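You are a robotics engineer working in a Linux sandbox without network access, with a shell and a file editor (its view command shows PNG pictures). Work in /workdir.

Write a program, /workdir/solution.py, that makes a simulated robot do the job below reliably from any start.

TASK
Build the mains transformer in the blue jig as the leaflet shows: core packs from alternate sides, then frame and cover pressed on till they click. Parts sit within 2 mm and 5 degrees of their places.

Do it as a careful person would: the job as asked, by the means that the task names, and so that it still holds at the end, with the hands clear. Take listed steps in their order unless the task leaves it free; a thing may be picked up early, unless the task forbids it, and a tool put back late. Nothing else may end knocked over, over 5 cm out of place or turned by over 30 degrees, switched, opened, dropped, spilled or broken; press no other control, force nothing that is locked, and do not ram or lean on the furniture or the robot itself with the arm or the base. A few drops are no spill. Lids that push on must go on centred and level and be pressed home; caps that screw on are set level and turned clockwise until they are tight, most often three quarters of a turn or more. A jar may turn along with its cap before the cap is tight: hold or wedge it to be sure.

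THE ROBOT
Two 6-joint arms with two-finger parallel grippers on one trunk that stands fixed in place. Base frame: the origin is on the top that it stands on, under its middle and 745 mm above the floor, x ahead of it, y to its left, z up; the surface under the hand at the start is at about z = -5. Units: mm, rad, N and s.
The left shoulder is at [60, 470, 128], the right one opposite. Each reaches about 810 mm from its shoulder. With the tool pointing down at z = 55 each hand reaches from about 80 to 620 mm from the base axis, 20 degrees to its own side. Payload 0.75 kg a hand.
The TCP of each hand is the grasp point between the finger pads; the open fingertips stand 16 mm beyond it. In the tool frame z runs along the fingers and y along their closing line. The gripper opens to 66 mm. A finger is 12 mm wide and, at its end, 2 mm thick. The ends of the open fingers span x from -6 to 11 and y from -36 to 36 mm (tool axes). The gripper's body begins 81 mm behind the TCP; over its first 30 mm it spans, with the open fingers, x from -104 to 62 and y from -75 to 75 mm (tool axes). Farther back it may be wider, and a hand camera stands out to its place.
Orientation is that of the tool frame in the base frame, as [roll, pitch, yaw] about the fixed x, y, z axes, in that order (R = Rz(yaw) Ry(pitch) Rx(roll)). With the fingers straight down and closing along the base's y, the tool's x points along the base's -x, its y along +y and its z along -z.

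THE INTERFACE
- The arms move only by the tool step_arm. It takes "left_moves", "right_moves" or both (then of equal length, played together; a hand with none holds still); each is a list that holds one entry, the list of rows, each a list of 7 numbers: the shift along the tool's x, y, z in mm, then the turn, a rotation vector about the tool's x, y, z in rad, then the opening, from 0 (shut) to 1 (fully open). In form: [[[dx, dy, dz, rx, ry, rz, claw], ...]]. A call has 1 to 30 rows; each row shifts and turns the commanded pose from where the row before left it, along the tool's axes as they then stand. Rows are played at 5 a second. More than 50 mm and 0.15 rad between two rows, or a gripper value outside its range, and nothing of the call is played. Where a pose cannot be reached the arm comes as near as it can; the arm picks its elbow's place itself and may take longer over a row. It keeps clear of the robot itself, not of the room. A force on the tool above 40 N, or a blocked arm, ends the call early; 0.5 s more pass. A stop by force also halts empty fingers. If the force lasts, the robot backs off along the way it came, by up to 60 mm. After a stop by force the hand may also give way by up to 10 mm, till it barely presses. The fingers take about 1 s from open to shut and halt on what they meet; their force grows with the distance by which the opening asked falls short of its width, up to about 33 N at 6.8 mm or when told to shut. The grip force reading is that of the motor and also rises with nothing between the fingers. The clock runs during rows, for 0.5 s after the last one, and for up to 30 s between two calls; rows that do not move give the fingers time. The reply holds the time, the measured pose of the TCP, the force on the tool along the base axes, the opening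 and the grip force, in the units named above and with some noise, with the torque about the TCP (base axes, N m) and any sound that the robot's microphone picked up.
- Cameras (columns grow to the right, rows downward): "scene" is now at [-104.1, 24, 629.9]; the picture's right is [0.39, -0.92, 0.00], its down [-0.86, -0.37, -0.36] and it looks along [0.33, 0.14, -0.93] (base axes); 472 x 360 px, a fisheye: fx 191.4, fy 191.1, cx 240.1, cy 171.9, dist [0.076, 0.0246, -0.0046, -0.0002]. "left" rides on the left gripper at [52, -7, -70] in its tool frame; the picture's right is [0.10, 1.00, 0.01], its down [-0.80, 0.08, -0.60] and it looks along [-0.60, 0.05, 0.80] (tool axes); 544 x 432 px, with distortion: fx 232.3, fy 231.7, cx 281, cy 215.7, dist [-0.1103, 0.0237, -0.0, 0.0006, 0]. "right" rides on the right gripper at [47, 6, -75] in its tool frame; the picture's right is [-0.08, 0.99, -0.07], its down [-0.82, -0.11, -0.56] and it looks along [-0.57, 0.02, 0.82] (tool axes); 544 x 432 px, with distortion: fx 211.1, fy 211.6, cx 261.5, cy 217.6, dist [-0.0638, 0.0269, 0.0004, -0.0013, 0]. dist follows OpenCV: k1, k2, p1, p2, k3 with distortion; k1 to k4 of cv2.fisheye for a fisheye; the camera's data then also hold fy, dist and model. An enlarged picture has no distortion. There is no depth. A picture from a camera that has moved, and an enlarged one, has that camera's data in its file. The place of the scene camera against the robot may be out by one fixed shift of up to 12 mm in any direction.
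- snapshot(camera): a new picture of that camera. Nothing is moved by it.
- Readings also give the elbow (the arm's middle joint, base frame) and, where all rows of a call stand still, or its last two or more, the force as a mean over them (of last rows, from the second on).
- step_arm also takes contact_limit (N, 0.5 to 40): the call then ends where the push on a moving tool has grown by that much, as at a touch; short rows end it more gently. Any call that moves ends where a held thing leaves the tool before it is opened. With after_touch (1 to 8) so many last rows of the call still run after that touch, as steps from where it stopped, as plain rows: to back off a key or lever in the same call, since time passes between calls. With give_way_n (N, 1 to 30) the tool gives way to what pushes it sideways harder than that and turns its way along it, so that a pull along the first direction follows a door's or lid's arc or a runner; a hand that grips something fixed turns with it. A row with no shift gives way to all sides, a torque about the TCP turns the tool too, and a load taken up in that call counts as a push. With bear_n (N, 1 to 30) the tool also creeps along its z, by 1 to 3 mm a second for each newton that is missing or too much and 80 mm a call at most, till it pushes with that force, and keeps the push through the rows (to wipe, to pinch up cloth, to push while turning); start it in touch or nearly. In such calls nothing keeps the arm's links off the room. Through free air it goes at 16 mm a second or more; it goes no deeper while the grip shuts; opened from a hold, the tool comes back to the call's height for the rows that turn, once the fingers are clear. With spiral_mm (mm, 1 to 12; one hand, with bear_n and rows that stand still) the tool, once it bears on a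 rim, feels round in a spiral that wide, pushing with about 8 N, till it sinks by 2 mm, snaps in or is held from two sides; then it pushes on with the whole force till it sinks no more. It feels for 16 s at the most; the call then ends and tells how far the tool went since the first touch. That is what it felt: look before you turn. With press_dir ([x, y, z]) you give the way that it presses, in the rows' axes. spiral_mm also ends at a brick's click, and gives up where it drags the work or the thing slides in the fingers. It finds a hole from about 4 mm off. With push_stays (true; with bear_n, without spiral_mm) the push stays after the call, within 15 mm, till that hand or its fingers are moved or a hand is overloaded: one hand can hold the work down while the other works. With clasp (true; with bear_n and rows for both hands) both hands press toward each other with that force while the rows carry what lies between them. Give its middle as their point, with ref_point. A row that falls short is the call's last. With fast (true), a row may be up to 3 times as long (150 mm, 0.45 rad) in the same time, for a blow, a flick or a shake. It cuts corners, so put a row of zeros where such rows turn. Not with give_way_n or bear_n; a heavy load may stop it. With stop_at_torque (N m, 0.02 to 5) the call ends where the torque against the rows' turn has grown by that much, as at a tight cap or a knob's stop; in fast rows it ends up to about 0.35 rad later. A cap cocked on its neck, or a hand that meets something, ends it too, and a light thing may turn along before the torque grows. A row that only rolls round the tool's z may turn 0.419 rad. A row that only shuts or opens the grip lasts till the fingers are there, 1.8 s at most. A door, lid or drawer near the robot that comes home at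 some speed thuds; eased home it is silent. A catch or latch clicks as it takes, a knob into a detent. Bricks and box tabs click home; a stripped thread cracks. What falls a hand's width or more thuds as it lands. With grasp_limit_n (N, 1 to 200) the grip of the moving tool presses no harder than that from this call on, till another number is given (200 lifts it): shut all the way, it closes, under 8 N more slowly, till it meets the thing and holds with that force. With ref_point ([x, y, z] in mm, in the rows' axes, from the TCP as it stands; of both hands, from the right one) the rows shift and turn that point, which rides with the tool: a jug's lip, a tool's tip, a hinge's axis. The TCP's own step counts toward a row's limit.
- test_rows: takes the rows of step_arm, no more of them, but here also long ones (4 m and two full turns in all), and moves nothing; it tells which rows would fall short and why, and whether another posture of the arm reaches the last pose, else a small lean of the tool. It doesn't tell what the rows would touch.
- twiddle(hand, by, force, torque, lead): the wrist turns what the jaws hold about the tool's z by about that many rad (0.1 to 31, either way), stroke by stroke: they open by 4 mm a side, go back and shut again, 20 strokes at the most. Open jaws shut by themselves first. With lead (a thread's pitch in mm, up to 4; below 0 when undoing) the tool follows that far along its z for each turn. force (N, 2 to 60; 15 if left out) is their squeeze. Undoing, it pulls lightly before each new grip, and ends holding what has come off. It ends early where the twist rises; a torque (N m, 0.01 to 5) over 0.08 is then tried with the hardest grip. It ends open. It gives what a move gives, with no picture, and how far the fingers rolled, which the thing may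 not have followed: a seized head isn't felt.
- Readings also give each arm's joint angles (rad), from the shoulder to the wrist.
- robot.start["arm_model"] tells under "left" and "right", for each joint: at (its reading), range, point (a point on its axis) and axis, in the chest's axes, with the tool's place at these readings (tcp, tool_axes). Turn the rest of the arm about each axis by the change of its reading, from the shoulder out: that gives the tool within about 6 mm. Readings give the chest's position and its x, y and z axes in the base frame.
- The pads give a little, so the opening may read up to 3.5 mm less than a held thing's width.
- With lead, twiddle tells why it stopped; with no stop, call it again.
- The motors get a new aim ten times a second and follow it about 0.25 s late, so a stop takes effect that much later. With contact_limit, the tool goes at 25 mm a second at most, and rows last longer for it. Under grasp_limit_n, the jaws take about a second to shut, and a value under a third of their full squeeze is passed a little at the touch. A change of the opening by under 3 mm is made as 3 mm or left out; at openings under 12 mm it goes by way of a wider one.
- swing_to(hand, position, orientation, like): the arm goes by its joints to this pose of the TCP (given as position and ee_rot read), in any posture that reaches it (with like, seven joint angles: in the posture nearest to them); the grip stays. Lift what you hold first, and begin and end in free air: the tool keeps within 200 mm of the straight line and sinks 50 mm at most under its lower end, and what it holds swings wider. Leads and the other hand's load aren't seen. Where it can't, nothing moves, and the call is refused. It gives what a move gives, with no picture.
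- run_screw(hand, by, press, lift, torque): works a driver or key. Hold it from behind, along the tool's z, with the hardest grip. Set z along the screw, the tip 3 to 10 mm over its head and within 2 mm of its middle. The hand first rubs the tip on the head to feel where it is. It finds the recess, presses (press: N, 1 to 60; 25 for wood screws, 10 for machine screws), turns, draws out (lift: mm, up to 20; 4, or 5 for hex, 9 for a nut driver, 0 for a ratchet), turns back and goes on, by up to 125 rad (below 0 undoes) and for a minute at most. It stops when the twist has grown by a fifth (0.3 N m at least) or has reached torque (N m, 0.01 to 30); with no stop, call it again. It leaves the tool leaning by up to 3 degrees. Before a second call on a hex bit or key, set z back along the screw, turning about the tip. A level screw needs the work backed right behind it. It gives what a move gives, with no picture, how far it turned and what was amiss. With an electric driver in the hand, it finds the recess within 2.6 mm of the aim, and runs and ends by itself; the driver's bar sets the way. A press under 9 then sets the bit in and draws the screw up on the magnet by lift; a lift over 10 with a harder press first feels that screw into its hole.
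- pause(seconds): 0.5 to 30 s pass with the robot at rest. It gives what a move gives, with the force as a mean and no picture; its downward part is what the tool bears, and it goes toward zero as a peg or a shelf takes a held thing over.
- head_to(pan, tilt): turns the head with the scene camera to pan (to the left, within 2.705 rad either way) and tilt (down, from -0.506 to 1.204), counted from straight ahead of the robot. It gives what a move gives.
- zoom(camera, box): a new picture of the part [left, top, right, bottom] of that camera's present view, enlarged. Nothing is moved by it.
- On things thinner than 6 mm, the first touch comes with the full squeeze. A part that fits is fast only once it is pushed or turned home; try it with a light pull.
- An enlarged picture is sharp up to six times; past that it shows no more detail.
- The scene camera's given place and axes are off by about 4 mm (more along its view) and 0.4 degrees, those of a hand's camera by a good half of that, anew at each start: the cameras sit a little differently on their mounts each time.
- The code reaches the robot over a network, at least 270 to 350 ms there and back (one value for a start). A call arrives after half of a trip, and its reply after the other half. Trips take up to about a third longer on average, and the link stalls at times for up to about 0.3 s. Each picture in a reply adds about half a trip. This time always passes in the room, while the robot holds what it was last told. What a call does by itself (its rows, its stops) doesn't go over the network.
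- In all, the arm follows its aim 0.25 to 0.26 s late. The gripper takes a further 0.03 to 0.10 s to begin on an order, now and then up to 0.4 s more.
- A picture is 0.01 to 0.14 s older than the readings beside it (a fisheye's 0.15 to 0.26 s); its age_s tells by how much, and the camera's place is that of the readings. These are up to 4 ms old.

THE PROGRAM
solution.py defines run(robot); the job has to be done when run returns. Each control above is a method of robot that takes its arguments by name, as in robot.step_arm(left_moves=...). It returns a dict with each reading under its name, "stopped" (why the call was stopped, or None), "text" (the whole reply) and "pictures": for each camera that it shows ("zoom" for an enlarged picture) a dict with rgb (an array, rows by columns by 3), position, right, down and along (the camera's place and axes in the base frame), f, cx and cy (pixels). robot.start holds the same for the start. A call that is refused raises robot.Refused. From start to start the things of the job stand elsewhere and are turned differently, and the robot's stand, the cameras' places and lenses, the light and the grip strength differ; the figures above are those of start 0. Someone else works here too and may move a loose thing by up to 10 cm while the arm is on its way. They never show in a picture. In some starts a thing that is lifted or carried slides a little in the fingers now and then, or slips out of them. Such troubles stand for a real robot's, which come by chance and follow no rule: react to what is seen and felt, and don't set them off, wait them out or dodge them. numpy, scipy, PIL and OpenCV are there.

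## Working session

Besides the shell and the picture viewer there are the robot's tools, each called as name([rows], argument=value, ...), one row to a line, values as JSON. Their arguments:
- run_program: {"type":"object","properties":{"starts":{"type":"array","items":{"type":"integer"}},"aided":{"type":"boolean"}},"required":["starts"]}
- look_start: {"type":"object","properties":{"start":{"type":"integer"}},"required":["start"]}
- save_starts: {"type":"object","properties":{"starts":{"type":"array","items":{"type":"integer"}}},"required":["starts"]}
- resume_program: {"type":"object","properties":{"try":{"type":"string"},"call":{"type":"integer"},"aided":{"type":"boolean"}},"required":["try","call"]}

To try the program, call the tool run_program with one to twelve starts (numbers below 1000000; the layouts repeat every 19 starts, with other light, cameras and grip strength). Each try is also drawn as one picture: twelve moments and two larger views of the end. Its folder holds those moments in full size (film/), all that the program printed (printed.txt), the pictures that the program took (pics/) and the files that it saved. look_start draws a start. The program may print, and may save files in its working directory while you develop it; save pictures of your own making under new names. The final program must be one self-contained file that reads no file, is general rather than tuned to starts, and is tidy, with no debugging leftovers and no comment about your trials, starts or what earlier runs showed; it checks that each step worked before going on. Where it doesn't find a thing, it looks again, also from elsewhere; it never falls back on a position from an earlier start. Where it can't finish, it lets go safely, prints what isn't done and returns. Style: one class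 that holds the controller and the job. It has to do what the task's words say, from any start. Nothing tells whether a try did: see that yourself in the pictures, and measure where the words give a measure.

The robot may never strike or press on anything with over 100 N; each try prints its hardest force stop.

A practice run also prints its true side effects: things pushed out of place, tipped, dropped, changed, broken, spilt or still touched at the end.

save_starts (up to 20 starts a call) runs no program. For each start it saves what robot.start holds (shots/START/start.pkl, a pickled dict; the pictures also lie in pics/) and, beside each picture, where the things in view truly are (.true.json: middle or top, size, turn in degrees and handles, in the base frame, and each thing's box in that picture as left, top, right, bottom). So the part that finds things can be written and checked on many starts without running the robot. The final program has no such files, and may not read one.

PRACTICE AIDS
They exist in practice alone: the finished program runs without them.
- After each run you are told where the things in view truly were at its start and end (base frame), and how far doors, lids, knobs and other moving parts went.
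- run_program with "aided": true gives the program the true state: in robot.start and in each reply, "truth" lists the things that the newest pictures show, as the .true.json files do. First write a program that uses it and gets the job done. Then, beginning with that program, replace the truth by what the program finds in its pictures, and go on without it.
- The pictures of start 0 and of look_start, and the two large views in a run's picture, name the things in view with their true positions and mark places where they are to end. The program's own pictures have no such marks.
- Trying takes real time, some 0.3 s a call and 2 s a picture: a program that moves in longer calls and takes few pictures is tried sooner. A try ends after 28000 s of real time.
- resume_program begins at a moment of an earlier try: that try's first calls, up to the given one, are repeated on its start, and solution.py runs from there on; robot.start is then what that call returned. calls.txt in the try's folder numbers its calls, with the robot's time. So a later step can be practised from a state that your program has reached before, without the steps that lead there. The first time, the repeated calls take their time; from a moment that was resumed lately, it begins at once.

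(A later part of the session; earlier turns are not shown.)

```bash
cd /workdir && cat src/e_search.py src/f_motion.py
```

```text
# ------------------------------------------------------------------ search

def table_plan(picture, xs, ys, height):
    """The points of a level grid, and the logarithm of the picture's colour at each."""
    grid = block(xs, ys, [height])
    uv = project(picture, apply(inv(camera_pose(picture)), grid)).reshape(len(xs), -1, 2)
    rgb = cv2.remap(picture["rgb"], uv.astype(np.float32), None, cv2.INTER_LINEAR)
    return grid, np.log(rgb + 12.0)


def blue_slabs(picture, white, height, count=4):
    """Poses of the blue patches that come nearest to the jig in size."""
    line = np.arange(-700, 700, 5.0)
    grid, tone = table_plan(picture, line, line, height)
    red, green, blue = np.moveaxis(tone - white, 2, 0)
    blue = np.clip(np.minimum(blue - red, 2.5 * (blue - green)) * 6 - 0.9, 0, 1).astype(np.float32)
    blue[hides(POLE, picture["position"], grid).reshape(blue.shape)] = 0
    around, yaws = block(*[np.arange(-26, 27) * 5] * 2, [0]), np.arange(0, 180, 4) * DEG
    scores = []
    for yaw in yaws:
        out = (np.abs(apply(turn(z=-yaw), around)[:, :2]) - JIG.high[:2]).max(1).reshape(53, 53)
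        inner, outer = out < 0, (out > 0) & (out < 25)
        scores.append(cv2.filter2D(blue, -1, inner / inner.sum() - outer / outer.sum()).ravel())
    best, which, slabs = np.max(scores, 0), np.argmax(scores, 0), []
    for _ in range(count):
        k = best.argmax()
        slabs.append(flat(*grid[k], yaws[which[k]]))
        best[norms(grid - grid[k]) < 100] = -1
    return slabs


def match_leaflet(picture, table, towards):
    """How well the leaflet's print matches where it does best, facing a point, and its body."""
    spots = block(np.linspace(-208, 208, 27), np.linspace(6, 308, 21), [0])
    ink = np.zeros(len(spots))
    for x0, x1, y0, y1, dark in ((20, 175, 10, 80, 1), (78, 118, 22, 68, 0.4),
                                 (-178, -50, 15, 52, 1), (-210, -120, 217, 248, 1),
                                 (-212, 105, 286, 308, 0.4), (-105, 205, 200, 223, 0.4),
                                 (-208, 100, 103, 128, 0.4), (-135, -100, 52, 85, 0.6)):
        ink[((spots > (x0, y0, -1)) & (spots < (x1, y1, 1))).all(1)] = dark
    spots, back = apply(BOARD, spots), inv(camera_pose(picture)) @ shift(z=table)
    grey = -np.sqrt(picture["rgb"][..., :2].mean(2, dtype=np.float32))

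    def match(places, yaw, scale, blurred, pick):
        local = (apply(back @ turn(z=yaw), spots[pick] * scale)
                 + (places @ back[:3, :2].T)[:, None])
        seen = cv2.remap(blurred, project(picture, local).astype(np.float32), None,
                         cv2.INTER_LINEAR)
        seen, want = seen - seen.mean(1, keepdims=True), ink[pick] - ink[pick].mean()
        scores = seen @ want / (norm(want) * np.sqrt((seen ** 2 + 0.5).sum(1)))
        return scores.max(), *places[scores.argmax()], yaw, scale

    places = block(np.arange(-500, 700, 20), np.arange(-700, 700, 20), [0])[:, :2]
    facing = np.asarray(towards[:2]) - places
    coarse, fine = (cv2.GaussianBlur(grey, (0, 0), blur) for blur in (2.5, 1.2))
    found = []
    for yaw in np.arange(0, 360, 6) * DEG:
        faces = facing @ (np.sin(yaw), -np.cos(yaw)) > 0.3 * norms(facing)
        found.append(match(places[faces], yaw, 1.0, coarse, slice(None, None, 4)))
    found = sorted(found)[-6:]
    for step in (6, 4, 2):
        near = block(*[np.arange(-3, 4) * step] * 2, [0])[:, :2]
        found = [max(match(near + (x, y), yaw + k * step * DEG / 3, scale + m * step / 150,
                           fine, slice(None)) for k in range(-2, 3) for m in (-1, 0, 1))
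                 for _, x, y, yaw, scale in found]
    score, x, y, yaw, scale = max(found)
    return score, Body(LEAFLET, flat(x, y, table, yaw), scale)


def hues(rgb, white):
    """For each hue that the parts have, which of the colours are of it."""
    tone = np.log(rgb + 12) - white
    warm, red = tone[:, 0] - tone[:, 2], tone[:, 0] - tone[:, 1]
    return {"yellow": (warm > 0.3) & (red < 0.4 * warm),
            "orange": (warm > 0.5) & (red > 0.3 * warm),
            "grey": (np.abs(warm) < 0.3) & (np.abs(red) < 0.2) & (tone.mean(1) > -1.7)}


def hue_share(view, body, others, white):
    """The share of the body's visible patches that have its colour."""
    points = apply(body.pose, body.shape.patches * body.scale)
    for other in (body, *others):
        points = points[~hides(other, view.pose[:3, 3], points, -0.3)]
    rgb = colours(view, points)
    if len(rgb) < 2:
        return 0.7
    light = np.log(rgb + 12).mean(1)
    even = (np.abs(light - np.median(light)) < 0.2) | (body.shape.hue != "grey")
    return np.mean(hues(rgb, white)[body.shape.hue] & even)


def likeness(view, body, others):
    """How much the picture shows this body's edges, of every direction."""
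    points, tangents = outline(view, body, others, apart=2.5)
    if len(points) < 25:
        return 0.0
    offsets, strengths = crossings(view, *across(view, points, tangents), 6)
    width = np.hypot(0.9, 0.3 * density(view, body))
    hits = (strengths * np.exp(-0.5 * (offsets / width) ** 2)).max(1)
    along = np.abs(tangents @ body.pose[:3, :3]) > 0.9
    level = [hits[along[:, k]].mean() for k in range(3)
             if abs(body.pose[2, k]) < 0.7 and along[:, k].sum() > 3]
    return (hits.mean() + min(level, default=0)) / 2


def grounded(view, body, height):
    """The body, slid along the line of sight until its lowest point is at this height."""
    sight = middle(body) - view.pose[:3, 3]
    return moved(body, frame(at=sight * (height - corners(body)[:, 2].min()) / sight[2]))


def search(view, body, reach, others, white, keep=2, spin=np.pi):
    """Looks for a body at its height, within reach of where it is given.

    It may be turned about the vertical by up to spin.  Gives (likeness, body) pairs.
    """
    height = corners(body)[:, 2].min()
    if body.shape is not E_PACK and abs(body.pose[2, 2]) > 0.9:
        spin = min(spin, np.pi / 2)
    found = []
    for rough in sweep(view, [spun(body, a) for a in np.arange(-spin, spin, 7.5 * DEG)], others,
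                       reach, keep, 1.7, apart=12, least=0.18):
        rough = grounded(view, rough, height)
        for guess in sweep(view, [spun(rough, k * 2.5 * DEG) for k in range(-2, 3)], others,
                           5, 1, 0.8):
            seen = fit(view, grounded(view, guess, height), others, spread(10, 3, 0.01, 0.1),
                       reach=max(1.5, 2 / density(view, guess))).body
            shown = len(outline(view, seen, others)[0]) / (
                len(outline(view, seen, clip=False)[0]) + 1)
            colour = 0.3 + 0.7 * hue_share(view, seen, others, white)
            found.append((likeness(view, seen, others) * colour * min(1, 0.3 + shown),
                          grounded(view, seen, height)))
    return found


def table_colour(rgb):
    """The logarithm of the table's colour in a picture that shows much of it."""
    rgb = rgb[::4, ::4].reshape(-1, 3).astype(float)
    order = np.argsort(rgb.min(1))
    return np.log(np.median(rgb[order[len(order) * 6 // 10:len(order) * 9 // 10]], 0) + 12)


def resting_poses(shape, scale):
    """The ways in which a shape can lie on a level top, the upright one first."""
    turns = [frame(), turn(x=np.pi / 2), turn(y=np.pi / 2), turn(x=np.pi)]
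    count = {"E pack": 1, "I pack": 1, "coil": 3}.get(shape.name, 4)
    bodies = [Body(shape, pose, scale) for pose in turns[:count]]
    return [shift(*-middle(b)[:2], -corners(b)[:, 2].min()) @ b.pose for b in bodies]
# -------------------------------------------------------------- controller

# What the filter estimates.  For each arm: six joint offsets, four terms of sag, a fixed and
# a wandering error of the tool.  Then the things' scale, the jig and the part in view.
ARM_DOUBT = np.r_[[0.03] * 6, [0.006] * 4, [0.8] * 3, [0.005] * 3, [0.35] * 3, [0.002] * 3]
SCALE_SLOT, JIG_SLOTS, PART_SLOTS = 44, np.arange(45, 49), np.arange(49, 53)
FULL_OPENING = 66.0

# The leaflet's steps: each part and its place on the jig, whose x runs from left to right.
STEPS = [Body(COIL, shift(z=-POCKET)),
         *[Body(shape, turn(z=np.pi * (k + side)) @ shift(x, 0, k * LAYER))
           for k in range(4) for shape, side, x in ((E_PACK, 0, -4.5), (I_PACK, 1, -18))],
         Body(FRAME, frame()), Body(COVER, shift(z=41.5))]

# From where each part goes home, in its own frame.
ENTRY = {"coil": (0, 0, POCKET + 3), "E pack": (-30, 0, 2.5), "I pack": (-1.3, 0, LAYER + 3),
         "frame": (0, 0, 35), "cover": (0, 0, 10)}

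# How the fingers take each upright part: (yaw, cost) of the hand, and (x, z, cost) of their tips.
GRIPS = {"coil": ([(90, 0), (-90, 0), (0, 0.5), (180, 0.5)], [(0, 41, 0)]),
         "E pack": ([(0, 0), (180, 2)], [(-1.5, 2, 0), (-10, 2, 0.5), (7, 2, 0.5)]),
         "I pack": ([(0, 0), (180, 2)], [(-2.5, 2, 0)]),
         "frame": ([(90, 0), (-90, 0)], [(0, 26, 0)]),
         "cover": ([(0, 0), (180, 0), (90, 0), (-90, 0)], [(0, 5, 0)])}
WIDTHS = {"coil": (26.2, 33.4, 56), "E pack": (36, 54, 8), "I pack": (9, 54, 8),
          "frame": (52.6, 54, 35.3), "cover": (29.3, 33.3, 15.1)}
WEIGHTS = {"coil": 0.6, "E pack": 0.9, "I pack": 0.3, "frame": 0.5, "cover": 0.1}
PITCHES = (0, -0.2, 0.2, -0.38, 0.38)
CLICKING = ("frame", "cover")
HOVER = 60
TURN_SLACK = (0.015, 0.015, 0.012)


class TransformerBuilder:
    """Moves the arms, keeps track of the things, and does the leaflet's steps."""

    def __init__(self, robot):
        self.robot, self.reading = robot, dict(robot.start)
        self.arms = []
        for k, hand in enumerate(HANDS):
            self.arm = SimpleNamespace(
                hand=hand, claw=1.0, errors=np.zeros(22), slots=np.arange(22) + 22 * k,
                shoulder=np.add(robot.start["arm_model"][hand]["point"][1],
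                                robot.start["chest position"]),
                lens=robot.start["pictures"][hand], mount_fix=frame(), calibrated=False,
                bias=np.zeros(6), refused=[])
            self.arm.command = self.arm.looked_from = self.read()
            self.arm.mount = inv(self.read()) @ camera_pose(self.arm.lens)
            self.arms.append(self.arm)
        self.doubt = np.diag(np.r_[ARM_DOUBT, ARM_DOUBT, 0.015, [10, 10, 7, 0.02] * 2] ** 2)
        self.fixtures = [POLE] + [Body(STAND, frame(at=arm.shoulder)) for arm in self.arms]
        self.jig = self.held = self.taken = self.way_out = None
        self.scale, self.scene_fix, self.clicked = 1.0, frame(), False
        self.loose, self.built, self.free_spots, self.phantoms = [], [], [], []

    # ---- where the tool is

    def read(self):
        """The tool's pose by the motors."""
        angles = self.reading[self.arm.hand + "_ee_rot"]
        return frame(Rotation.from_euler("xyz", angles).as_matrix(),
                     self.reading[self.arm.hand + "_position"])

    def opening(self):
        return self.reading[self.arm.hand + "_opening"]

    def joints(self):
        return inverse(self.arm.shoulder, self.read())

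    def sag(self, q):
        """The joints' errors for each of the ten terms that model them."""
        return np.c_[np.eye(6), np.diag(jacobian(self.arm.shoulder, q)[2] / 300)[:, 1:5]]

    def true_links(self, q):
        errors = self.arm.errors
        poses = links(self.arm.shoulder, q + self.sag(q) @ errors[:10])
        poses[6] = poses[6] @ nudged(frame(), errors[10:16] + errors[16:])
        return poses

    def tool(self):
        """The tool's true pose, as far as the cameras have shown it."""
        return self.true_links(self.joints())[6]

    def joints_for(self, tool):
        """What the joints read when the tool truly is at this pose."""
        errors = self.arm.errors
        q = inverse(self.arm.shoulder, tool @ inv(nudged(frame(), errors[10:16] + errors[16:])))
        return q - self.sag(q - errors[:6]) @ errors[:10]

    # ---- moving

    def note(self, reply):
        self.reading.update(reply)
        heard = reply["text"].partition("heard:")[2].partition("\n")[0]
        self.clicked |= "snap" in heard or "click" in heard
        return reply

    def rows(self, path):
        """The rows that lead the command through these joint angles, and where it ends."""
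        pose, rows = self.arm.command, []
        for q in path:
            goal = forward(self.arm.shoulder, q)
            way = gap(pose, goal)
            for left in range(int(max(norm(way[:3]) / 45, norm(way[3:]) / 0.14)) + 1, 0, -1):
                step = inv(pose) @ between(pose, goal, 1 / left)
                step = np.r_[step[:3, 3].round(1), (rotvec(step) / DEG).round(2) * DEG]
                rows.append([*step.tolist(), self.arm.claw])
                pose = pose @ nudged(frame(), step)
        return rows, pose

    def send(self, rows, **options):
        """Plays rows.  A stop or a row that falls short is a mishap."""
        for first in range(0, len(rows), 30):
            moves = {self.arm.hand + "_moves": [rows[first:first + 30]]}
            reply = self.note(self.robot.step_arm(**moves, **options))
            if reply["stopped"] or "out of reach" in reply["text"]:
                self.arm.command = self.read()
                raise RuntimeError(reply["stopped"] or "a pose was out of reach")

    def play(self, path, force=(0, 0, 0)):
        """Leads the joints along a path while the fingertips push with a force (N)."""
        q = path[-1]
        rates = jacobian(self.arm.shoulder, q, apply(forward(self.arm.shoulder, q), TIP))[:3]
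        weight = WEIGHTS[self.held.shape.name] * self.scale ** 3 if self.held else 0
        lean = self.arm.bias + np.add(force, (0, 0, weight)) @ rates / STIFFNESS
        rows, self.arm.command = self.rows([q + lean - droop(q) for q in path])
        self.send(rows)

    def reset_command(self):
        """Rows shift the commanded pose, which is only known for sure after a swing."""
        now = [self.reading[self.arm.hand + key] for key in ("_position", "_ee_rot", "_joint angles")]
        self.note(self.robot.swing_to(hand=self.arm.hand, position=now[0], orientation=now[1],
                                      like=now[2]))
        self.arm.command, self.arm.bias = self.read(), np.zeros(6)

    def set_claw(self, opening):
        self.arm.claw = float(np.clip(opening / FULL_OPENING, 0, 1))
        self.send([[0.0] * 6 + [self.arm.claw]] * 2)

    def glide(self, goal, pace=3.0, force=(0, 0, 0)):
        """Moves the tool straight; each joint's command leads by what its friction takes."""
        start = self.tool()
        way = gap(start, goal)
        count = int(max(norm(way[:3]), 150 * norm(way[3:])) / pace) + 3
        shares = 1 - np.linspace(1, 0, count + 1) ** 1.4
        path = np.array([self.joints_for(between(start, goal, share)) for share in shares])
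        pull = np.clip(np.diff(path, axis=0) / np.diff(shares)[:, None] / 0.002, -1, 1)
        self.play([path[0] + 0.7 * drag(path[0]) * pull[0], *(path[1:] + drag(path[-1]) * pull)], force)
        DBG.move(self, 'glide', path[-1], path[0], force)  # dbg

    def business_end(self):
        """The point that has to be placed, in the tool's frame."""
        return self.held.pose[:3, 3] if self.held else TIP

    def miss(self, goal):
        """The shift and the turn that would bring the business end to where the goal has it."""
        end = frame(at=self.business_end())
        return gap(self.tool() @ end, goal @ end)

    def trim(self, goal, aside, height, force=None):
        """Mends a small miss with the few joints that serve best; the others stay stuck.

        A dying shake takes those joints through their friction.  With a force, the
        tool bears on something; without, what is left of the miss tunes the commands.
        """
        q, slack = self.joints(), np.array([aside, aside, height, *TURN_SLACK])
        rates = jacobian(self.arm.shoulder, q, apply(self.read(), self.business_end()))
        rates, miss = rates / slack[:, None], self.miss(goal) / slack

        def step_of(free):
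            return np.linalg.lstsq(rates * free, miss, rcond=None)[0]

        def expected(free):
            return norm(np.c_[rates @ step_of(free) - miss, 0.4 * rates * SCATTER * free])

        choices = np.array(list(itertools.product((0, 1), repeat=6)))[1:]
        free = min(choices if force is None else choices[choices[:, 1] == 1], key=expected)
        target, shake = q + step_of(free), (drag(q) + BREAKAWAY) * free
        self.play([target + shake * (1.3 - 0.13 * k) * (-1) ** k for k in range(8)] + [target],
                  (0, 0, 0) if force is None else force)
        DBG.move(self, 'trim', target, q, force)  # dbg
        if force is None:
            self.arm.bias += 0.3 * free * np.clip(target - self.joints(), -0.01, 0.01)

    def settle(self, goal, aside, height, force=None, tries=8):
        """Trims until the business end is within a slack (mm) of where the goal has it."""
        if norm(self.miss(goal)[:3]) > 4 and force is None:
            self.glide(goal)
        for _ in range(tries):
            miss = np.abs(self.miss(goal))
            if norm(miss[:2]) < aside and (miss[2:] < (height, *TURN_SLACK)).all():
                break
            self.trim(goal, aside, height, force)
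        DBG.say('settle', _, self.miss(goal) * DBG.U, force)  # dbg

    def rise(self, by):
        self.glide(shift(z=by) @ self.tool(), 5.0)

    # ---- finding a way

    def table(self):
        return self.jig.pose[2, 3] - DECK * self.scale if self.jig else 0.0

    def assembly(self):
        return [Body(b.shape, self.jig.pose @ b.pose, self.scale) for b in self.built]

    def things(self):
        return [self.jig, *self.assembly(), *self.loose] if self.jig else []

    def room(self, path, tips=True):
        """The least room that the arm has along these joint angles.

        The robot keeps its arm off the pole by the readings, so these count there, too.
        """
        spheres = SPHERES
        if tips:
            ends = [block((-4, 10), both(self.opening() / 2 + 3), [TIP[2]])]
            if self.held:
                ends.append(apply(self.held.pose, self.scale * block(
                    *np.linspace(self.held.shape.low, self.held.shape.high, 3).T)))
            spheres = np.r_[spheres, [(6, *point, 4) for point in np.concatenate(ends)]]
        poses = np.array([(self.true_links(q), links(self.arm.shoulder, q)) for q in path])
        on = poses[:, :, spheres[:, 0].astype(int)].swapaxes(0, 1)
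        true, read = np.einsum("kpsij,sj->kpsi", on[..., :3, :3], spheres[:, 1:4]) + on[..., :3, 3]
        least = np.minimum(true[..., 2] - self.table(), clearance(POLE, read) + 3)
        for body in self.fixtures + (self.things() if tips else [self.jig, *self.loose]):
            own = (spheres[:, 0] == 1) * (body.shape is STAND)
            least = np.minimum(least, clearance(body, true) + 1000 * own)
        return (least - spheres[:, 4]).min()

    def can_be_at(self, tool, margin=6.0):
        q = self.joints_for(tool)
        return (within_range(q) and self.room([q], tips=False) > margin
                and all(np.abs(q - bad).max() > 0.05 for bad in self.arm.refused))

    def route(self, goal):
        """Joint angles at the corners of a free way to the goal, as low and short as may be."""
        start = self.joints()
        margin = min(12.0, self.room([start]) - 1, self.room([goal]) - 1)
        ends = [self.true_links(q)[6] for q in (start, goal)]

        def via(pose, height, radius):
            out = pose[:2, 3] - self.arm.shoulder[:2]
            place = self.arm.shoulder[:2] + out * min(1, radius / norm(out))
            return self.joints_for(frame(pose[:3, :3], (*place, max(height, pose[2, 3]))))

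        low, top = sorted(pose[2, 3] for pose in ends)
        detours = itertools.product((low, top, top + 30, top + 70, top + 130, 330, 380),
                                    (900, 480, 400, 320, 240, 170))
        for height, radius in sorted(detours, key=lambda d: d[0] - 0.3 * min(d[1], 550)):
            for lift in (height, min(height, top + 30), low):
                way = [start, via(ends[0], lift, 900), via(ends[0], height, radius),
                       via(ends[1], height, radius), via(ends[1], lift, 900), goal]
                if (all(within_range(q) or norm(q - start) < 1e-3 for q in way)
                        and self.room(self.along(way, 20)) > margin):
                    return way
        self.arm.refused.append(goal)
        raise RuntimeError("there is no free way for the arm")

    def along(self, way, stride):
        """Joint angles along a way, about a stride (mm) apart."""
        path = []
        for a, b in zip(way, way[1:]):
            speed = np.max([np.abs(jacobian(self.arm.shoulder, q) @ (b - a)) for q in (a, b)], 0)
            count = int(np.ceil(max(norm(speed[:3]), 200 * norm(speed[3:])) / stride - 0.02))
            path += [a + (b - a) * (k + 1) / count for k in range(count)]
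        return path or [way[-1]]

    def travel(self, goal):
        """Goes through free air to a tool pose, or to joint angles."""
        goal = self.joints_for(goal) if goal.ndim == 2 else goal
        self.play(self.along(self.route(goal), 20 if self.held else 27) + [goal])

    def use(self, arm):
        """Makes this arm the working one; the other gets out of its way."""
        if arm is not self.arm:
            self.park()
            self.arm = arm

    def park(self):
        if np.abs(self.joints() - PARKED).max() > 0.1:
            self.travel(PARKED)
```

```bash
cd /workdir && cat src/g_look.py
```

```text
    # ---- looking with a hand camera

    def zoom(self, camera, lens, points):
        """An enlarged picture that covers points given in the camera's frame."""
        uv, size = project(lens, points), np.array(lens["rgb"].shape[1::-1])
        low, high = np.clip(uv.min(0), 0, size - 60), np.clip(uv.max(0), 60, size)
        centre, half = (low + high) / 2, np.maximum((high - low) / 2, 30)
        box = np.r_[np.maximum(centre - half, 0), np.minimum(centre + half, size)]
        return self.robot.zoom(camera=camera, box=box.astype(int).tolist())["pictures"]["zoom"]

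    def camera(self):
        return self.tool() @ self.arm.mount_fix @ self.arm.mount

    def hand_view(self, points, margin):
        local = apply(inv(self.camera()), points)[:, None] + block(both(margin), both(margin), [0])
        picture = self.zoom(self.arm.hand, self.arm.lens, local.reshape(-1, 3))
        return make_view(picture, self.tool() @ self.arm.mount_fix @ inv(self.read())
                         @ camera_pose(picture))

    def in_hand(self):
        return moved(self.held, self.tool())

    def in_the_way(self, body):
        """What may hide parts of a body from the hand camera."""
        near = [b for b in self.things() + ([self.in_hand()] if self.held else [])
                if norm(middle(b) - middle(body)) < 170
                and (b.shape is not body.shape or norm(middle(b) - middle(body)) > 5)]
        return [Body(fingers_shape(self.opening()), self.tool()), *near]

    def calibrate_camera(self):
        """Finds how the camera truly sits against the fingers."""
        view = self.hand_view([self.tool()[:3, 3]], 55)
        fingers = Body(fingers_shape(self.opening()), self.tool())
        guesses = [moved(fingers, frame(at=view.pose[:3, 2] * d)) for d in range(-8, 9, 2)]
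        best = max((fit(view, guess, (), spread(3, 3, 0.004, 0.004), fingers.pose, 1.0)
                    for guess in sweep(view, guesses, (), 9, 3, 0.5, 1.0)),
                   key=lambda found: found.support)
        DBG.view('fingers', view, [best.body], (), best.support, gap(fingers.pose, best.body.pose))  # dbg
        if best.support > 0.5:
            self.arm.mount_fix = inv(best.body.pose) @ fingers.pose @ self.arm.mount_fix
            self.arm.calibrated = True

    def sensitivity(self, body, slots):
        """How the seen pose of a body departs from the believed one with each unknown."""
        q, tool, at = self.joints(), self.tool(), body.pose[:3, 3]
        joints = jacobian(self.arm.shoulder, q + self.arm.errors[:6], at) @ self.sag(q)
        axes = np.kron(np.eye(2), tool[:3, :3])
        axes[:3, 3:] = np.cross(tool[:3, :3].T, at - tool[:3, 3]).T
        rates = np.zeros((6, len(self.doubt)))
        rates[:, self.arm.slots] = -np.c_[joints, axes, axes]
        rates[:3, SCALE_SLOT] = self.camera()[:3, 3] - at
        rates[(0, 1, 2, 5), slots] = 1
        return rates

    def forget(self, slots, doubt, keep=0.0):
        """Lets what is known of some unknowns fade towards a given doubt."""
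        self.doubt[slots] *= keep
        self.doubt[:, slots] *= keep
        self.doubt[slots, slots] += (1 - keep ** 2) * np.square(doubt)

    def learn(self, body, slots, found):
        """Updates the arms' errors, the scale, the jig and a level body from a sight of it."""
        errors, scale, jig = [arm.errors for arm in self.arms], self.scale, self.jig
        seen, information = inv(self.camera()) @ found.body.pose, found.information[:6, :6]
        noise = spread(0.1, 0.1, 0.002, 0.002)[:6, :6]
        weight = np.linalg.solve(9 * np.eye(6) + information @ noise, information)
        change, now = np.zeros(len(self.doubt)), body

        def corrected(old, by):
            return Body(old.shape, nudged(old.pose, np.insert(by, 3, (0, 0))), self.scale)

        for _ in range(3):
            rates = self.sensitivity(now, slots)
            gain = self.doubt @ rates.T @ np.linalg.solve(
                np.eye(6) + weight @ rates @ self.doubt @ rates.T, weight)
            sighted = self.camera() @ frame(seen[:3, :3], seen[:3, 3] * self.scale / scale)
            change = gain @ (gap(now.pose, sighted) + rates @ change)
            for arm, before in zip(self.arms, errors):
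                arm.errors = before + change[arm.slots]
            self.scale = scale * np.exp(change[SCALE_SLOT])
            self.jig, now = corrected(jig, change[JIG_SLOTS]), corrected(body, change[slots])
        self.doubt -= gain @ rates @ self.doubt
        self.doubt = (self.doubt + self.doubt.T) / 2
        return now

    def match(self, view, body, others, doubt, axis=(0, 0, 1)):
        """The best fit of a body that may be off by a doubt, turned mainly about one axis."""
        sight = middle(body) - view.pose[:3, 3]
        far, size = norm(sight), norm(body.shape.high - body.shape.low) / 2
        reach = 3 * np.sqrt(np.linalg.eigvalsh(doubt[:3, :3])[-1])
        cell = float(np.clip(reach / 12, 0.5, size / 30))

        def steps(limit, step):
            count = min(int(limit / step), 7)
            return np.arange(-count, count + 1) * max(step, limit / 7)

        turns = steps(3 * np.sqrt(axis @ doubt[3:6, 3:6] @ axis), 2 * cell / size)
        depths = steps(2.5 * np.sqrt(sight @ doubt[:3, :3] @ sight) / far ** 2, 2.5 * cell / size)
        guesses = [moved(body, frame(at=middle(body) + sight * d) @ turn(*np.multiply(axis, a))
                         @ frame(at=-middle(body))) for a in turns for d in depths]
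        starts = [body] + (sweep(view, guesses, others, reach, 3, cell, 2 * cell) if reach > 2 else [])
        fits = [fit(view, start, others, doubt, body.pose, 2 * cell) for start in starts]
        fits = [f._replace(support=likeness(view, f.body, others)) for f in fits]

        def merit(found):
            off = gap(body.pose, found.body.pose)
            return found.support - 0.005 * off @ np.linalg.solve(doubt[:6, :6], off)

        best = max(fits, key=merit)
        DBG.view('match ' + body.shape.name, view, [best.body], others, best.support, gap(body.pose, best.body.pose), prior=body, doubt=doubt)  # dbg
        return best

    def locate(self, body, slots, also=()):
        """Looks at a body that stands level and learns from it; None if it isn't there."""
        if not (self.arm.calibrated or self.held):
            self.calibrate_camera()
        travelled = norm(gap(self.arm.looked_from, self.read()) * [1, 1, 1, 150, 150, 150])
        keep = np.exp(-(travelled + 3) / 150)
        self.forget(self.arm.slots[16:], ARM_DOUBT[16:], keep)
        self.arm.errors[16:] *= keep
        self.arm.looked_from = self.read()
        body = body._replace(scale=self.scale)
        rates, doubt = self.sensitivity(body, slots), spread(0.5, 0.5, 0.004, 0.006)
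        doubt[:6, :6] += 1.5 * rates @ self.doubt @ rates.T
        margin = 6 + 2.5 * np.sqrt(np.diag(doubt)[:2].max())
        self.view = self.hand_view(np.concatenate([corners(b) for b in (body, *also)]), margin)
        found = self.match(self.view, body, self.in_the_way(body), doubt)
        return self.learn(body, slots, found) if found.support > 0.55 else None

    def viewpoints(self, point, heights):
        """Tool poses from which the hand camera sees a point between the fingers."""
        eye = (self.arm.mount_fix @ self.arm.mount)[:3, 3]
        for height, pitch, yaw in itertools.product(heights, (0, -0.3, 0.3), range(0, 360, 30)):
            pose = turn(z=yaw * DEG) @ DOWN @ turn(y=pitch)
            sight = pose[:3, :3] @ ((20, 0, TIP[2]) - eye)
            pose = frame(at=point - apply(pose, eye)) @ pose
            yield frame(at=sight * (self.table() + height - pose[2, 3]) / sight[2]) @ pose

    def calibrate_arm(self):
        """Looks at the jig from several sides, which shows the errors of the arm's joints."""
        visited = []
        for heights, margin in (((190, 260), 45), ((130, 190), 25), ((120, 230), 20),
                                ((120,), 20)):
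            poses = [self.joints_for(pose) for pose in self.viewpoints(self.jig.pose[:3, 3], heights)
                     if self.can_be_at(pose, margin)]
            if not poses:
                continue
            q = max(poses, key=lambda q: min(
                (norm((q - v) * (2, 2, 2, 1, 2, 0.6)) for v in visited),
                default=-norm(q - self.joints())))
            visited.append(q)
            self.travel(q)
            self.locate(self.jig, JIG_SLOTS)
            DBG.say('cal', self.arm.hand, self.arm.errors[:10] * 1e3, self.scale, self.jig.pose[:3, 3], yaw_of(self.jig.pose) / DEG)  # dbg

    # ---- looking with the scene camera

    def overview(self, pan):
        self.note(self.robot.head_to(pan=float(pan), tilt=1.15))
        self.scene = self.robot.snapshot(camera="scene")["pictures"]["scene"]
        return self.scene

    def scene_view(self, point, half):
        """An enlarged view of the table about a point, past the camera's pole."""
        pan = np.clip(np.round(np.arctan2(point[1], point[0] + 30) / 0.75), -3, 3) * 0.75
        if abs(pan - self.reading["head pan, tilt"][0]) > 0.1:
            self.overview(pan)
        around = point + block((-half, 0, half), (-half, 0, half), [0])
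        picture = self.zoom("scene", self.scene,
                            apply(inv(self.scene_fix @ camera_pose(self.scene)), around))
        return make_view(picture, self.scene_fix @ camera_pose(picture))

    def find_jig(self):
        for pan in (0.0, 1.5, -1.5):
            picture = self.overview(pan)
            _, tone = table_plan(picture, np.arange(-100, 400, 10), np.arange(-300, 300, 10), 0)
            for slab in blue_slabs(picture, np.median(tone, (0, 1)), 5):
                view = self.scene_view(slab[:3, 3], 140)
                guesses = [Body(JIG, shift(z=20) @ slab @ turn(z=a * DEG), scale)
                           for a in range(-8, 9, 2) for scale in np.arange(0.88, 1.13, 0.03)]
                for guess in sweep(view, guesses, [POLE], 30, 3, 2):
                    found = fit(view, grounded(view, guess, -5), [POLE],
                                spread(20, 0.5, 0.003, 0.1, 0.05), reach=4)
                    DBG.view('scene jig', view, [found.body], [POLE], found.support)  # dbg
                    if found.support > 0.65:
                        pose = found.body.pose
                        self.jig = placed(found.body, flat(*pose[:3, 3], yaw_of(pose)))
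                        self.scale = found.body.scale
                        return
        raise RuntimeError("the jig was not found")

    def find_leaflet(self):
        """Finds the leaflet, and lets the jig's x run from its reader's left to right."""
        found = []
        for pan in (2.25, 0.0, -2.25):
            found.append(match_leaflet(self.overview(pan), self.table(), self.jig.pose[:3, 3]))
            if found[-1][0] > 0.7:
                break
        score, leaflet = max(found, key=lambda item: item[0])
        DBG.say('leaflet', score, leaflet.pose[:3, 3], yaw_of(leaflet.pose) / DEG)  # dbg
        if score < 0.5:
            raise RuntimeError("the leaflet was not found")
        self.fixtures.append(leaflet)
        if leaflet.pose[:3, 0] @ self.jig.pose[:3, 0] < 0:
            self.jig = placed(self.jig, self.jig.pose @ turn(z=np.pi))

    def scan(self, view, centre, shapes, lying, fingers=()):
        """Rates where parts might lie in one tile of the table; notes its empty spots."""
        white, found = table_colour(view.picture["rgb"]), []
        self.free_spots = [s for s in self.free_spots if np.abs(s - centre).max() > 140]
        for spot in centre + block(*[np.arange(-105, 106, 70)] * 2, [0]):
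            points, others = spot + block(*[np.arange(-36, 37, 2)] * 2, [15]), []
            for body in (self.jig, *self.assembly(), *self.fixtures, *fingers):
                hidden = hides(body, view.pose[:3, 3], points, 8)
                points, others = points[~hidden], others + [body] * bool(hidden.any())
            uv = pixels(view, points)
            uv = (uv[inside(view, uv)] / 2).astype(int)
            if len(uv) < 100:
                continue
            hue = hues(colours(view, points), white)
            if (edge_maps(view, 2)[:, uv[:, 1], uv[:, 0]].max(0) > 0.5).sum() < 25:
                if len(uv) > 1300 and hue["grey"].mean() > 0.97:
                    self.free_spots.append(spot)
                continue
            for shape in shapes:
                if hue[shape.hue].sum() < 15:
                    continue
                raised = shape.name.endswith("pack") and hue["orange"].sum() > 15
                for rest in resting_poses(shape, self.scale)[:None if lying else 1]:
                    guess = Body(shape, frame(at=spot) @ shift(z=REST * raised) @ rest, self.scale)
                    for score, body in search(view, guess, 42, others, white):
                        around = middle(body) + block(*[np.arange(-30, 31, 3)] * 2, [-5])
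                        on_rest = raised and hues(colours(view, around), white)["orange"].sum() > 20
                        if score > (0.4 if on_rest else 0.5) and not any(
                                hides(b, view.pose[:3, 3], [middle(body)], 3)[0]
                                for b in self.fixtures if b.shape is not STAND):
                            found.append((score + 0.2 * on_rest, levelled(
                                grounded(view, body, self.table() + REST * on_rest))))
        DBG.view('scan', view, [b for s, b in found], (), max([s for s, b in found], default=0))  # dbg
        return found

    def missing(self):
        """The shapes of the parts that are still needed and whose places are not known."""
        shapes = [step.shape for step in STEPS[len(self.built):]]
        for part in self.loose:
            del shapes[[shape.name for shape in shapes].index(part.shape.name)]
        return list({shape.name: shape for shape in shapes}.values())

    def adopt(self, found, least):
        """Takes the best of what a scan has found for the missing parts."""
        for score, body in sorted(found, key=lambda item: (item[1].shape is I_PACK, -item[0])):
            refuted = sum(b.shape is body.shape and overlap(body, b, -5) for b in self.phantoms)
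            if (score > least + 0.15 * refuted and any(s is body.shape for s in self.missing())
                    and not any(overlap(body, b, -5) for b in self.loose + self.assembly())):
                self.loose.append(body)
                DBG.say('found', body.shape.name, score, body.pose[:3, 3], yaw_of(body.pose) / DEG, up_of(body))  # dbg

    def tiles(self):
        return sorted(block((-170, 110, 390), (-420, -140, 140, 420), [self.table()]),
                      key=lambda centre: np.arctan2(centre[1], centre[0] + 30))

    def survey(self, centres, lying, least=0.5):
        """Looks tiles of the table over for the missing parts with the scene camera."""
        self.park()
        self.adopt([item for centre in centres for item in self.scan(
            self.scene_view(centre, 180), centre, self.missing(), lying)], least)

    def scout(self, centre, least=0.65):
        """Looks one tile of the table over with a hand camera."""
        for arm in sorted(self.arms, key=lambda arm: norm(arm.shoulder - centre)):
            self.use(arm)
            poses = [self.joints_for(pose) for pose in self.viewpoints(centre, (170, 230))
                     if self.can_be_at(pose, 25)]
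            if poses:
                self.set_claw(FULL_OPENING)
                self.travel(min(poses, key=lambda q: norm(q - self.joints())))
                view = self.hand_view(centre + block(both(130), both(130), [0]), 10)
                fingers = [Body(fingers_shape(self.opening()), self.tool())]
                self.adopt(self.scan(view, centre, self.missing(), True, fingers), least)
                return

    def look_for(self, shape, last_seen):
        """Looks for a part around where it was last seen, then everywhere, with all cameras."""
        near = np.array([*last_seen[:2], self.table()])
        looks = [(self.survey, [near], False, 0.7), (self.scout, near),
                 (self.survey, [near], True), (self.survey, self.tiles(), True)]
        looks += [(self.scout, centre) for centre in sorted(
            block(range(-200, 601, 200), range(-500, 501, 200), [self.table()]),
            key=lambda centre: norm(centre - near))]
        for look, *arguments in looks:
            if not any(s is shape for s in self.missing()):
                return
            look(*arguments)
```

```bash
cd /workdir && cat src/h_job.py
```

```text
    # ---- choosing a grasp

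    def grips(self, shape):
        """Costs and tool poses, in the part's frame, of the ways to hold an upright part."""
        closing, spots = GRIPS[shape.name]
        for (yaw, dear), (x, z, off), pitch in itertools.product(closing, spots, PITCHES):
            raised = 3 * abs(pitch) * shape.name.endswith("pack")
            yield dear + off + 3 * pitch ** 2 + abs(pitch), (
                flat(x * self.scale, 0, z * self.scale + raised, yaw * DEG) @ DOWN @ turn(y=pitch)
                @ frame(at=-TIP))

    def width(self, shape, grip):
        return np.abs(grip[:3, 1]).round() @ WIDTHS[shape.name] * self.scale

    def finger_room(self, tool, width, bodies):
        """The room that the fingers have about a thing of this width."""
        outer = min(FULL_OPENING, width + 12) / 2
        points = np.concatenate([
            block(np.linspace(-2 - 0.35 * up, 9 + 0.2 * up, 3),
                  np.outer(both(1), (width / 2 + 1, outer + 2 + 0.4 * up)).ravel(), [TIP[2] - up])
            for up in (0, 5, 15, 30, 50)])
        return min(clearance(body, apply(tool, points)).min() for body in bodies)

    def site(self, step):
        """A part's place on the jig; the later parts follow the coil as it sits."""
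        place = frame(step.pose[:3, :3], step.pose[:3, 3] * self.scale)
        if step.shape is COIL:
            return place
        coil = self.built[0].pose
        return flat(*apply(coil, (0, 0, 35))[:2], 0, yaw_of(coil)) @ place

    def entry(self, step):
        return self.site(step) @ frame(at=np.multiply(ENTRY[step.shape.name], self.scale))

    def strain(self, *tools):
        """How awkward the first of these tool poses is; infinite if any cannot be taken."""
        if not all(self.can_be_at(tool) for tool in tools):
            return np.inf
        q = self.joints_for(tools[0])
        return (2 * max(0, abs(q[5]) - 2.6) + 2 * max(0, 1.0 - q[2])
                + 0.04 * max(0, 20 - self.room([q], tips=False)))

    def pick_cost(self, part, grip, index):
        pick = part.pose @ grip
        cost = self.strain(pick, shift(z=HOVER) @ pick)
        if cost == np.inf:
            return cost
        room = self.finger_room(pick, self.width(part.shape, grip),
                                [self.jig, POLE, *self.loose[:index], *self.loose[index + 1:]])
        return cost + 0.4 * max(0, 5 - room) + 3 * (room < 0)

    def each_arm(self):
        """Lets each arm be the working one in turn, for planning; gives the cost of the change."""
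        working = self.arm
        for self.arm in self.arms:
            yield 0.2 * (self.arm is not working)
        self.arm = working

    def plans(self, step, parts):
        """The ways to take one of these loose parts straight to its place."""
        plans = []
        place, entry = self.jig.pose @ self.site(step), self.jig.pose @ self.entry(step)
        for change in self.each_arm():
            for cost, grip in self.grips(step.shape):
                cost += change + self.strain(place @ grip, entry @ grip, shift(z=20) @ entry @ grip)
                plans += [Plan(cost + self.pick_cost(twin, grip, index), self.arm, index, twin, grip)
                          for index, part in parts if cost < np.inf and part.pose[2, 2] > 0.9
                          for twin in [part] + [spun(part, np.pi)] * (part.shape is not E_PACK)]
        return sorted((plan for plan in plans if plan.cost < np.inf), key=lambda plan: plan.cost)

    def clear_spots(self, near):
        """Spots on the table that have been seen empty, the nearest first."""
        return sorted((spot for spot in self.free_spots if all(
            clearance(body, spot + (0, 0, 15)) > 55 for body in self.things() + self.fixtures)),
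            key=lambda spot: norm(spot - near))

    def relays(self, step, parts):
        """The ways to set one of these parts down where a hand can take it to its place."""
        plans = []
        for spot in self.clear_spots(0.7 * self.jig.pose[:3, 3] + 0.3 * middle(parts[0][1]))[:10]:
            for yaw in np.arange(0, 360, 45) * DEG:
                rest = Body(step.shape, flat(*spot[:2], self.table(), yaw), self.scale)
                for onward in self.plans(step, [(len(self.loose), rest)])[:1]:
                    for change in self.each_arm():
                        for cost, grip in self.grips(step.shape):
                            cost += change + onward.cost + self.pick_cost(rest, grip, len(self.loose))
                            plans += [Plan(cost + self.pick_cost(part, grip, index), self.arm, index,
                                           part, grip, rest) for index, part in parts if cost < np.inf]
            if any(plan.cost < 3 for plan in plans):
                break
        return sorted((plan for plan in plans if plan.cost < np.inf), key=lambda plan: plan.cost)

    # ---- taking a part

    def inspect(self, index):
        """Measures a loose part and its neighbours from above; False if it isn't there."""
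        self.forget(PART_SLOTS, (7, 7, 4, 0.04))
        near = [k for k, b in enumerate(self.loose)
                if k != index and overlap(b, self.loose[index], 25)]
        part = self.locate(self.loose[index], PART_SLOTS, [self.loose[k] for k in near])
        if part is None:
            return False
        self.loose[index] = part
        for k in near:
            other = self.loose[k]._replace(scale=self.scale)
            found = self.match(self.view, other, self.in_the_way(other), spread(7, 2.5, 0.005, 0.04))
            if found.support > 0.6:
                self.loose[k] = levelled(found.body)
        return True

    def grasp(self, index, grip):
        """Takes a part that has just been measured from above; False if it has gone."""
        part = self.loose[index]
        width = self.width(part.shape, grip)
        clear = corners(part)[:, 2].max() + 6 - apply(part.pose @ grip, TIP)[2]
        self.set_claw(width + 14)
        self.glide(shift(z=clear + 2) @ part.pose @ grip, 6.0)
        part = self.locate(part, PART_SLOTS)
        if part is None:
            return False
        self.loose[index] = part
        self.settle(shift(z=clear) @ part.pose @ grip, 1.5, 3.0)
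        self.glide(part.pose @ grip, 2.5)
        self.settle(part.pose @ grip, 1.0, 0.8)
        relative = inv(self.tool()) @ part.pose
        if norm(self.miss(part.pose @ grip)[:3]) > 3:
            raise RuntimeError(f"the fingers did not get around the {part.shape.name}")
        self.set_claw(0)
        DBG.say('closed', self.opening(), width, self.reading[self.arm.hand + '_grip_force'], self.miss(part.pose @ grip)[:3])  # dbg
        if abs(self.opening() + 1 - width) > 4:
            raise RuntimeError(f"the fingers did not close on the {part.shape.name}")
        self.taken = self.loose.pop(index)
        self.held = placed(part, nudged(inv(grip), gap(inv(grip), relative) * (1, 0, 1, 0, 1, 0)))
        self.rise(18)
        self.check_held()
        return True

    def holding(self):
        return self.held and abs(self.opening() + 1 - self.width(self.held.shape, inv(self.held.pose))) < 5

    def check_held(self):
        """Measures how the part sits in the fingers."""
        self.held = self.held._replace(scale=self.scale)
        part, tool = self.in_hand(), self.tool()
        if not self.holding():
            raise RuntimeError(f"the {part.shape.name} slipped out of the fingers")
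        view, axes, fits = self.hand_view(corners(part), 12), np.eye(7), []
        axes[:6, :6] = np.kron(np.eye(2), tool[:3, :3])
        for slip in (1, 2.5, 6):
            doubt = np.diag(np.square([1.5 * slip, 0.5, 1.5 * slip, 0.01, 0.03 * slip, 0.01, 1e-5]))
            fits.append(self.match(view, part, self.in_the_way(part), axes @ doubt @ axes.T, tool[:3, 1]))
            if fits[-1].support > 0.75:
                break
        found = max(fits, key=lambda found: found.support)
        if found.support < 0.5:
            raise RuntimeError(f"the {part.shape.name} was not seen in the fingers")
        self.held = moved(found.body, inv(tool))

    def fetch(self, step):
        """Tries to get a part for this step into a hand that can put it in its place."""
        if not any(part.shape is step.shape for part in self.loose):
            self.look_for(step.shape, self.jig.pose[:3, 3])
        parts = [item for item in enumerate(self.loose) if item[1].shape is step.shape]
        if not parts:
            raise LookupError(f"no {step.shape.name} can be found")
        plans = self.plans(step, parts) or self.relays(step, parts)
        if not plans:
            raise LookupError(f"no hand can take the {step.shape.name}")
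        cost, arm, index, part, grip, rest = plans[0]
        DBG.say('plan', cost, arm.hand, part.pose[:3, 3], grip[:3, 0], len(plans), rest and rest.pose[:3, 3])  # dbg
        self.loose[index] = part
        self.use(arm)
        self.set_claw(FULL_OPENING)
        self.travel(shift(z=HOVER) @ part.pose @ grip)
        before, there = self.pick_cost(part, grip, index), self.inspect(index)
        if there and self.pick_cost(self.loose[index], grip, index) > before + 1.5:
            return
        if not (there and self.grasp(index, grip)):
            self.phantoms.append(self.loose.pop(index))
            self.rise(50)
            self.look_for(step.shape, middle(part))
        elif rest:
            self.set_down(rest)

    def release(self):
        """Opens the fingers where the hand stands, without strain in the arm."""
        self.held = None
        self.play([self.joints()])
        self.set_claw(self.opening() + 14)

    def set_down(self, rest):
        """Puts the held part on the table, or back where it lay."""
        self.travel(shift(z=20) @ rest.pose @ inv(self.held.pose))
        self.lower(inv(self.jig.pose) @ shift(z=-12) @ rest.pose, 0)
        self.loose.append(levelled(self.in_hand()))
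        self.release()
        self.rise(40)

    # ---- putting a part in its place

    def aim(self, place):
        """The tool pose that brings the held part to a place on the jig."""
        return self.jig.pose @ place @ inv(self.held.pose)

    def off(self, place):
        """How far the held part is from a place on the jig, along the place's axes."""
        return gap(frame(), inv(self.jig.pose @ place) @ self.in_hand().pose)

    def watch(self):
        """Measures the jig and the held part from where the hand is."""
        if self.held:
            self.check_held()
        for _ in range(2):
            if self.locate(self.jig, JIG_SLOTS):
                return
            self.forget(JIG_SLOTS, (5, 5, 3, 0.03), 0.7)
        raise RuntimeError("the jig was not seen")

    def measure(self, k, doubt=spread(1.0, 0.4, 0.008, 0.03)):
        """Measures where a part sits on the jig; gives how far that is from its place."""
        part = self.assembly()[k]
        found = self.match(self.hand_view(corners(part), 10), part, self.in_the_way(part), doubt)
        if found.support < 0.6:
            return np.full(6, np.inf)
        self.built[k] = moved(found.body, inv(self.jig.pose))
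        DBG.say('RESULT', k, part.shape.name, gap(frame(), inv(self.site(STEPS[k])) @ self.built[k].pose) * DBG.U)  # dbg
        return gap(frame(), inv(self.site(STEPS[k])) @ self.built[k].pose)

    def lower(self, place, hardest, close=0.8):
        """Lowers the held part bit by bit, pushing harder (N) where it sticks.

        Tells whether it has come close (mm) to the height of its place.
        """
        force = 0.0
        while force <= hardest:
            height = -self.miss(self.aim(place))[2]
            DBG.say('lower', force, self.off(place) * DBG.U, self.reading[self.arm.hand + '_force'])  # dbg
            if height < close:
                return True
            if force:
                self.trim(self.aim(shift(z=height - 1) @ place), 0.4, 2, (0, 0, -force))
            else:
                self.glide(self.aim(shift(z=max(height - 5, close - 1.8)) @ place), 2.0)
            sunk = height + self.miss(self.aim(place))[2]
            force = 0.0 if sunk > (1.5 if force else 3) else 1.3 * force + 0.25
        return False

    def slide(self, place):
        """Slides the held pack into the coil, easing it sideways where it catches."""
        ahead, force = (self.jig.pose @ place)[:3, 0], 0.0
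        while force <= 3:
            short = -self.off(place)[0]
            DBG.say('slide', force, self.off(place) * DBG.U, self.reading[self.arm.hand + '_force'])  # dbg
            if short < 0.6:
                return True
            if force:
                self.trim(self.aim(place @ shift(min(1 - short, 0))), 0.4, 1,
                          force * ahead - (0, 0, 0.3))
            else:
                self.glide(self.aim(place @ shift(min(8 - short, 0), 0, 0.5)), 2.0)
            gained = short + self.off(place)[0]
            force = 0.0 if gained > (2 if force else 4) else 1.2 * force + 0.2
        return False

    def press(self):
        """Presses down harder and harder until it clicks."""
        q = self.joints()
        for force in np.arange(4, 40, 2.0):
            if self.clicked or norm(self.reading[self.arm.hand + "_force"]) > 33:
                break
            self.play([q] * 2, (0, 0, -force))
            DBG.say('press', force, self.reading[self.arm.hand + '_force'], gap(forward(self.arm.shoulder, q), self.read()) * DBG.U)  # dbg
        self.play([self.joints()] * 2)

    def insert(self, step):
        """Brings the held part from its entry to its place; tells whether it got there."""
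        place = self.site(step)
        if step.shape.name in CLICKING:
            if self.lower(place, 6, 2.5):
                self.press()
            return self.clicked
        if not (self.slide(place) if step.shape is E_PACK else self.lower(place, 3)):
            return False
        self.settle(self.aim(place), 0.7, 1.0, (0, 0, -0.3), 6)
        return True

    def put(self, step):
        """Puts the held part in its place on the jig."""
        self.clicked = False
        self.travel(self.aim(self.entry(step) @ shift(-10 * (step.shape is E_PACK), 0, 14)))
        self.watch()
        self.settle(self.aim(self.entry(step)), 2, 2)
        self.watch()
        self.settle(self.aim(self.entry(step)), 0.5, 1.2)
        self.way_out = self.aim(self.entry(step))
        if step.shape is E_PACK:
            self.settle(self.aim(self.entry(step) @ shift(z=-2)), 0.5, 0.7, (0, 0, -0.1))
        for _ in range(3):
            if not self.insert(step):
                break
            self.watch()
            DBG.say('seen', self.off(self.site(step)) * DBG.U)  # dbg
            if self.clicked or np.abs(self.off(self.site(step))[:3]).max() < 1.2:
                self.built.append(moved(self.in_hand(), inv(self.jig.pose)))
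                self.way_out = None
                self.release()
                self.rise(22)
                return
        raise RuntimeError(f"the {step.shape.name} would not go home")

    def pinch(self, spot):
        """Closes the fingers on the core at a spot of the jig, which squares what they meet."""
        choices = []
        for change in self.each_arm():
            for yaw, pitch in itertools.product((0, np.pi), PITCHES):
                tool = self.jig.pose @ spot @ flat(0, 0, 3 * abs(pitch), yaw) @ DOWN @ turn(y=pitch) @ frame(at=-TIP)
                cost = change + 3 * abs(pitch) + self.strain(tool, shift(z=30) @ tool)
                choices.append((cost, self.arm, tool))
        cost, arm, tool = min(choices, key=lambda choice: choice[0])
        if cost == np.inf:
            return
        spot = inv(self.jig.pose) @ tool
        self.use(arm)
        self.set_claw(FULL_OPENING)
        self.travel(shift(z=25) @ tool)
        self.watch()
        self.settle(shift(z=12) @ self.jig.pose @ spot, 1.5, 3)
        self.settle(self.jig.pose @ spot, 0.7, 1.2)
        self.set_claw(0)
        DBG.say('pinched', self.opening() / self.scale, self.miss(self.jig.pose @ spot)[:3])  # dbg
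        self.release()
        self.rise(25)
        self.watch()

    def square(self):
        """Checks the layer that has just been laid, and squares it where it is out."""
        k = len(self.built) - 1
        for _ in range(3):
            self.measure(0)
            e_off, i_off = self.measure(k - 1), self.measure(k)
            layer = self.site(STEPS[k]) @ shift(z=2.5)
            if min(e_off[0], i_off[0]) < -0.8 or np.inf in (e_off[0], i_off[0]):
                self.pinch(layer @ flat(18 * self.scale, 0, 0, np.pi / 2))
            elif abs(i_off[1]) > 1.0:
                self.pinch(layer @ shift(4.5 * self.scale))
            else:
                return

    def check(self, step):
        """Looks whether the part that has just been put sits as it should."""
        self.watch()
        if step.shape is I_PACK:
            self.square()
        else:
            self.measure(0)
            self.measure(len(self.built) - 1)
        DBG.truth('', self.jig.pose[:3, 3])  # dbg

    def recover(self):
        """Gets the hand free after a mishap, and looks for a part that it has lost."""
        way_out, self.way_out = self.way_out, None
        if self.holding():
            if way_out is not None:
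                self.glide(way_out)
            self.rise(15)
            return
        lost, self.held = self.held and self.in_hand(), None
        self.set_claw(self.opening() + 14)
        self.rise(40)
        if lost:
            self.look_for(lost.shape, middle(lost))

    # ---- the job

    def prepare(self):
        for self.arm in self.arms:
            q = self.joints()
            self.play(self.along([q, np.r_[q[0], PARKED[1:5], q[5]], PARKED], 27))
            self.reset_command()
        self.find_jig()
        self.find_leaflet()
        rough = self.jig.pose[:3, 3]
        for arm in self.arms:
            self.use(arm)
            self.calibrate_arm()
        self.scene_fix = shift(*(self.jig.pose[:2, 3] - rough[:2]))
        self.fixtures[-1] = moved(self.fixtures[-1], frame(at=self.jig.pose[:3, 3] - rough))
        self.survey(self.tiles(), False)
        self.overview(0.0)  # dbg

    def build(self):
        if DBG.restore(self): self.prepare = lambda: None  # dbg
        self.prepare()
        while len(self.built) < len(STEPS):
            done, step = len(self.built), STEPS[len(self.built)]
            for _ in range(8):
                try:
                    DBG.checkpoint(self, step.shape.name)  # dbg
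                    if not self.held:
                        self.fetch(step)
                    if self.held:
                        DBG.checkpoint(self, 'held')  # dbg
                        self.put(step)
                        self.check(step)
                except RuntimeError as mishap:
                    print(f"step {done + 1}: {mishap}")
                    DBG.say('MISHAP', mishap); DBG.checkpoint(self, 'mishap')  # dbg
                    self.recover()
                if len(self.built) > done:
                    break
            else:
                raise LookupError(f"the {step.shape.name} could not be put in")
        self.park()


def run(robot):
    robot = DBG.wrap(robot, globals())  # dbg
    TransformerBuilder(robot).build()
```

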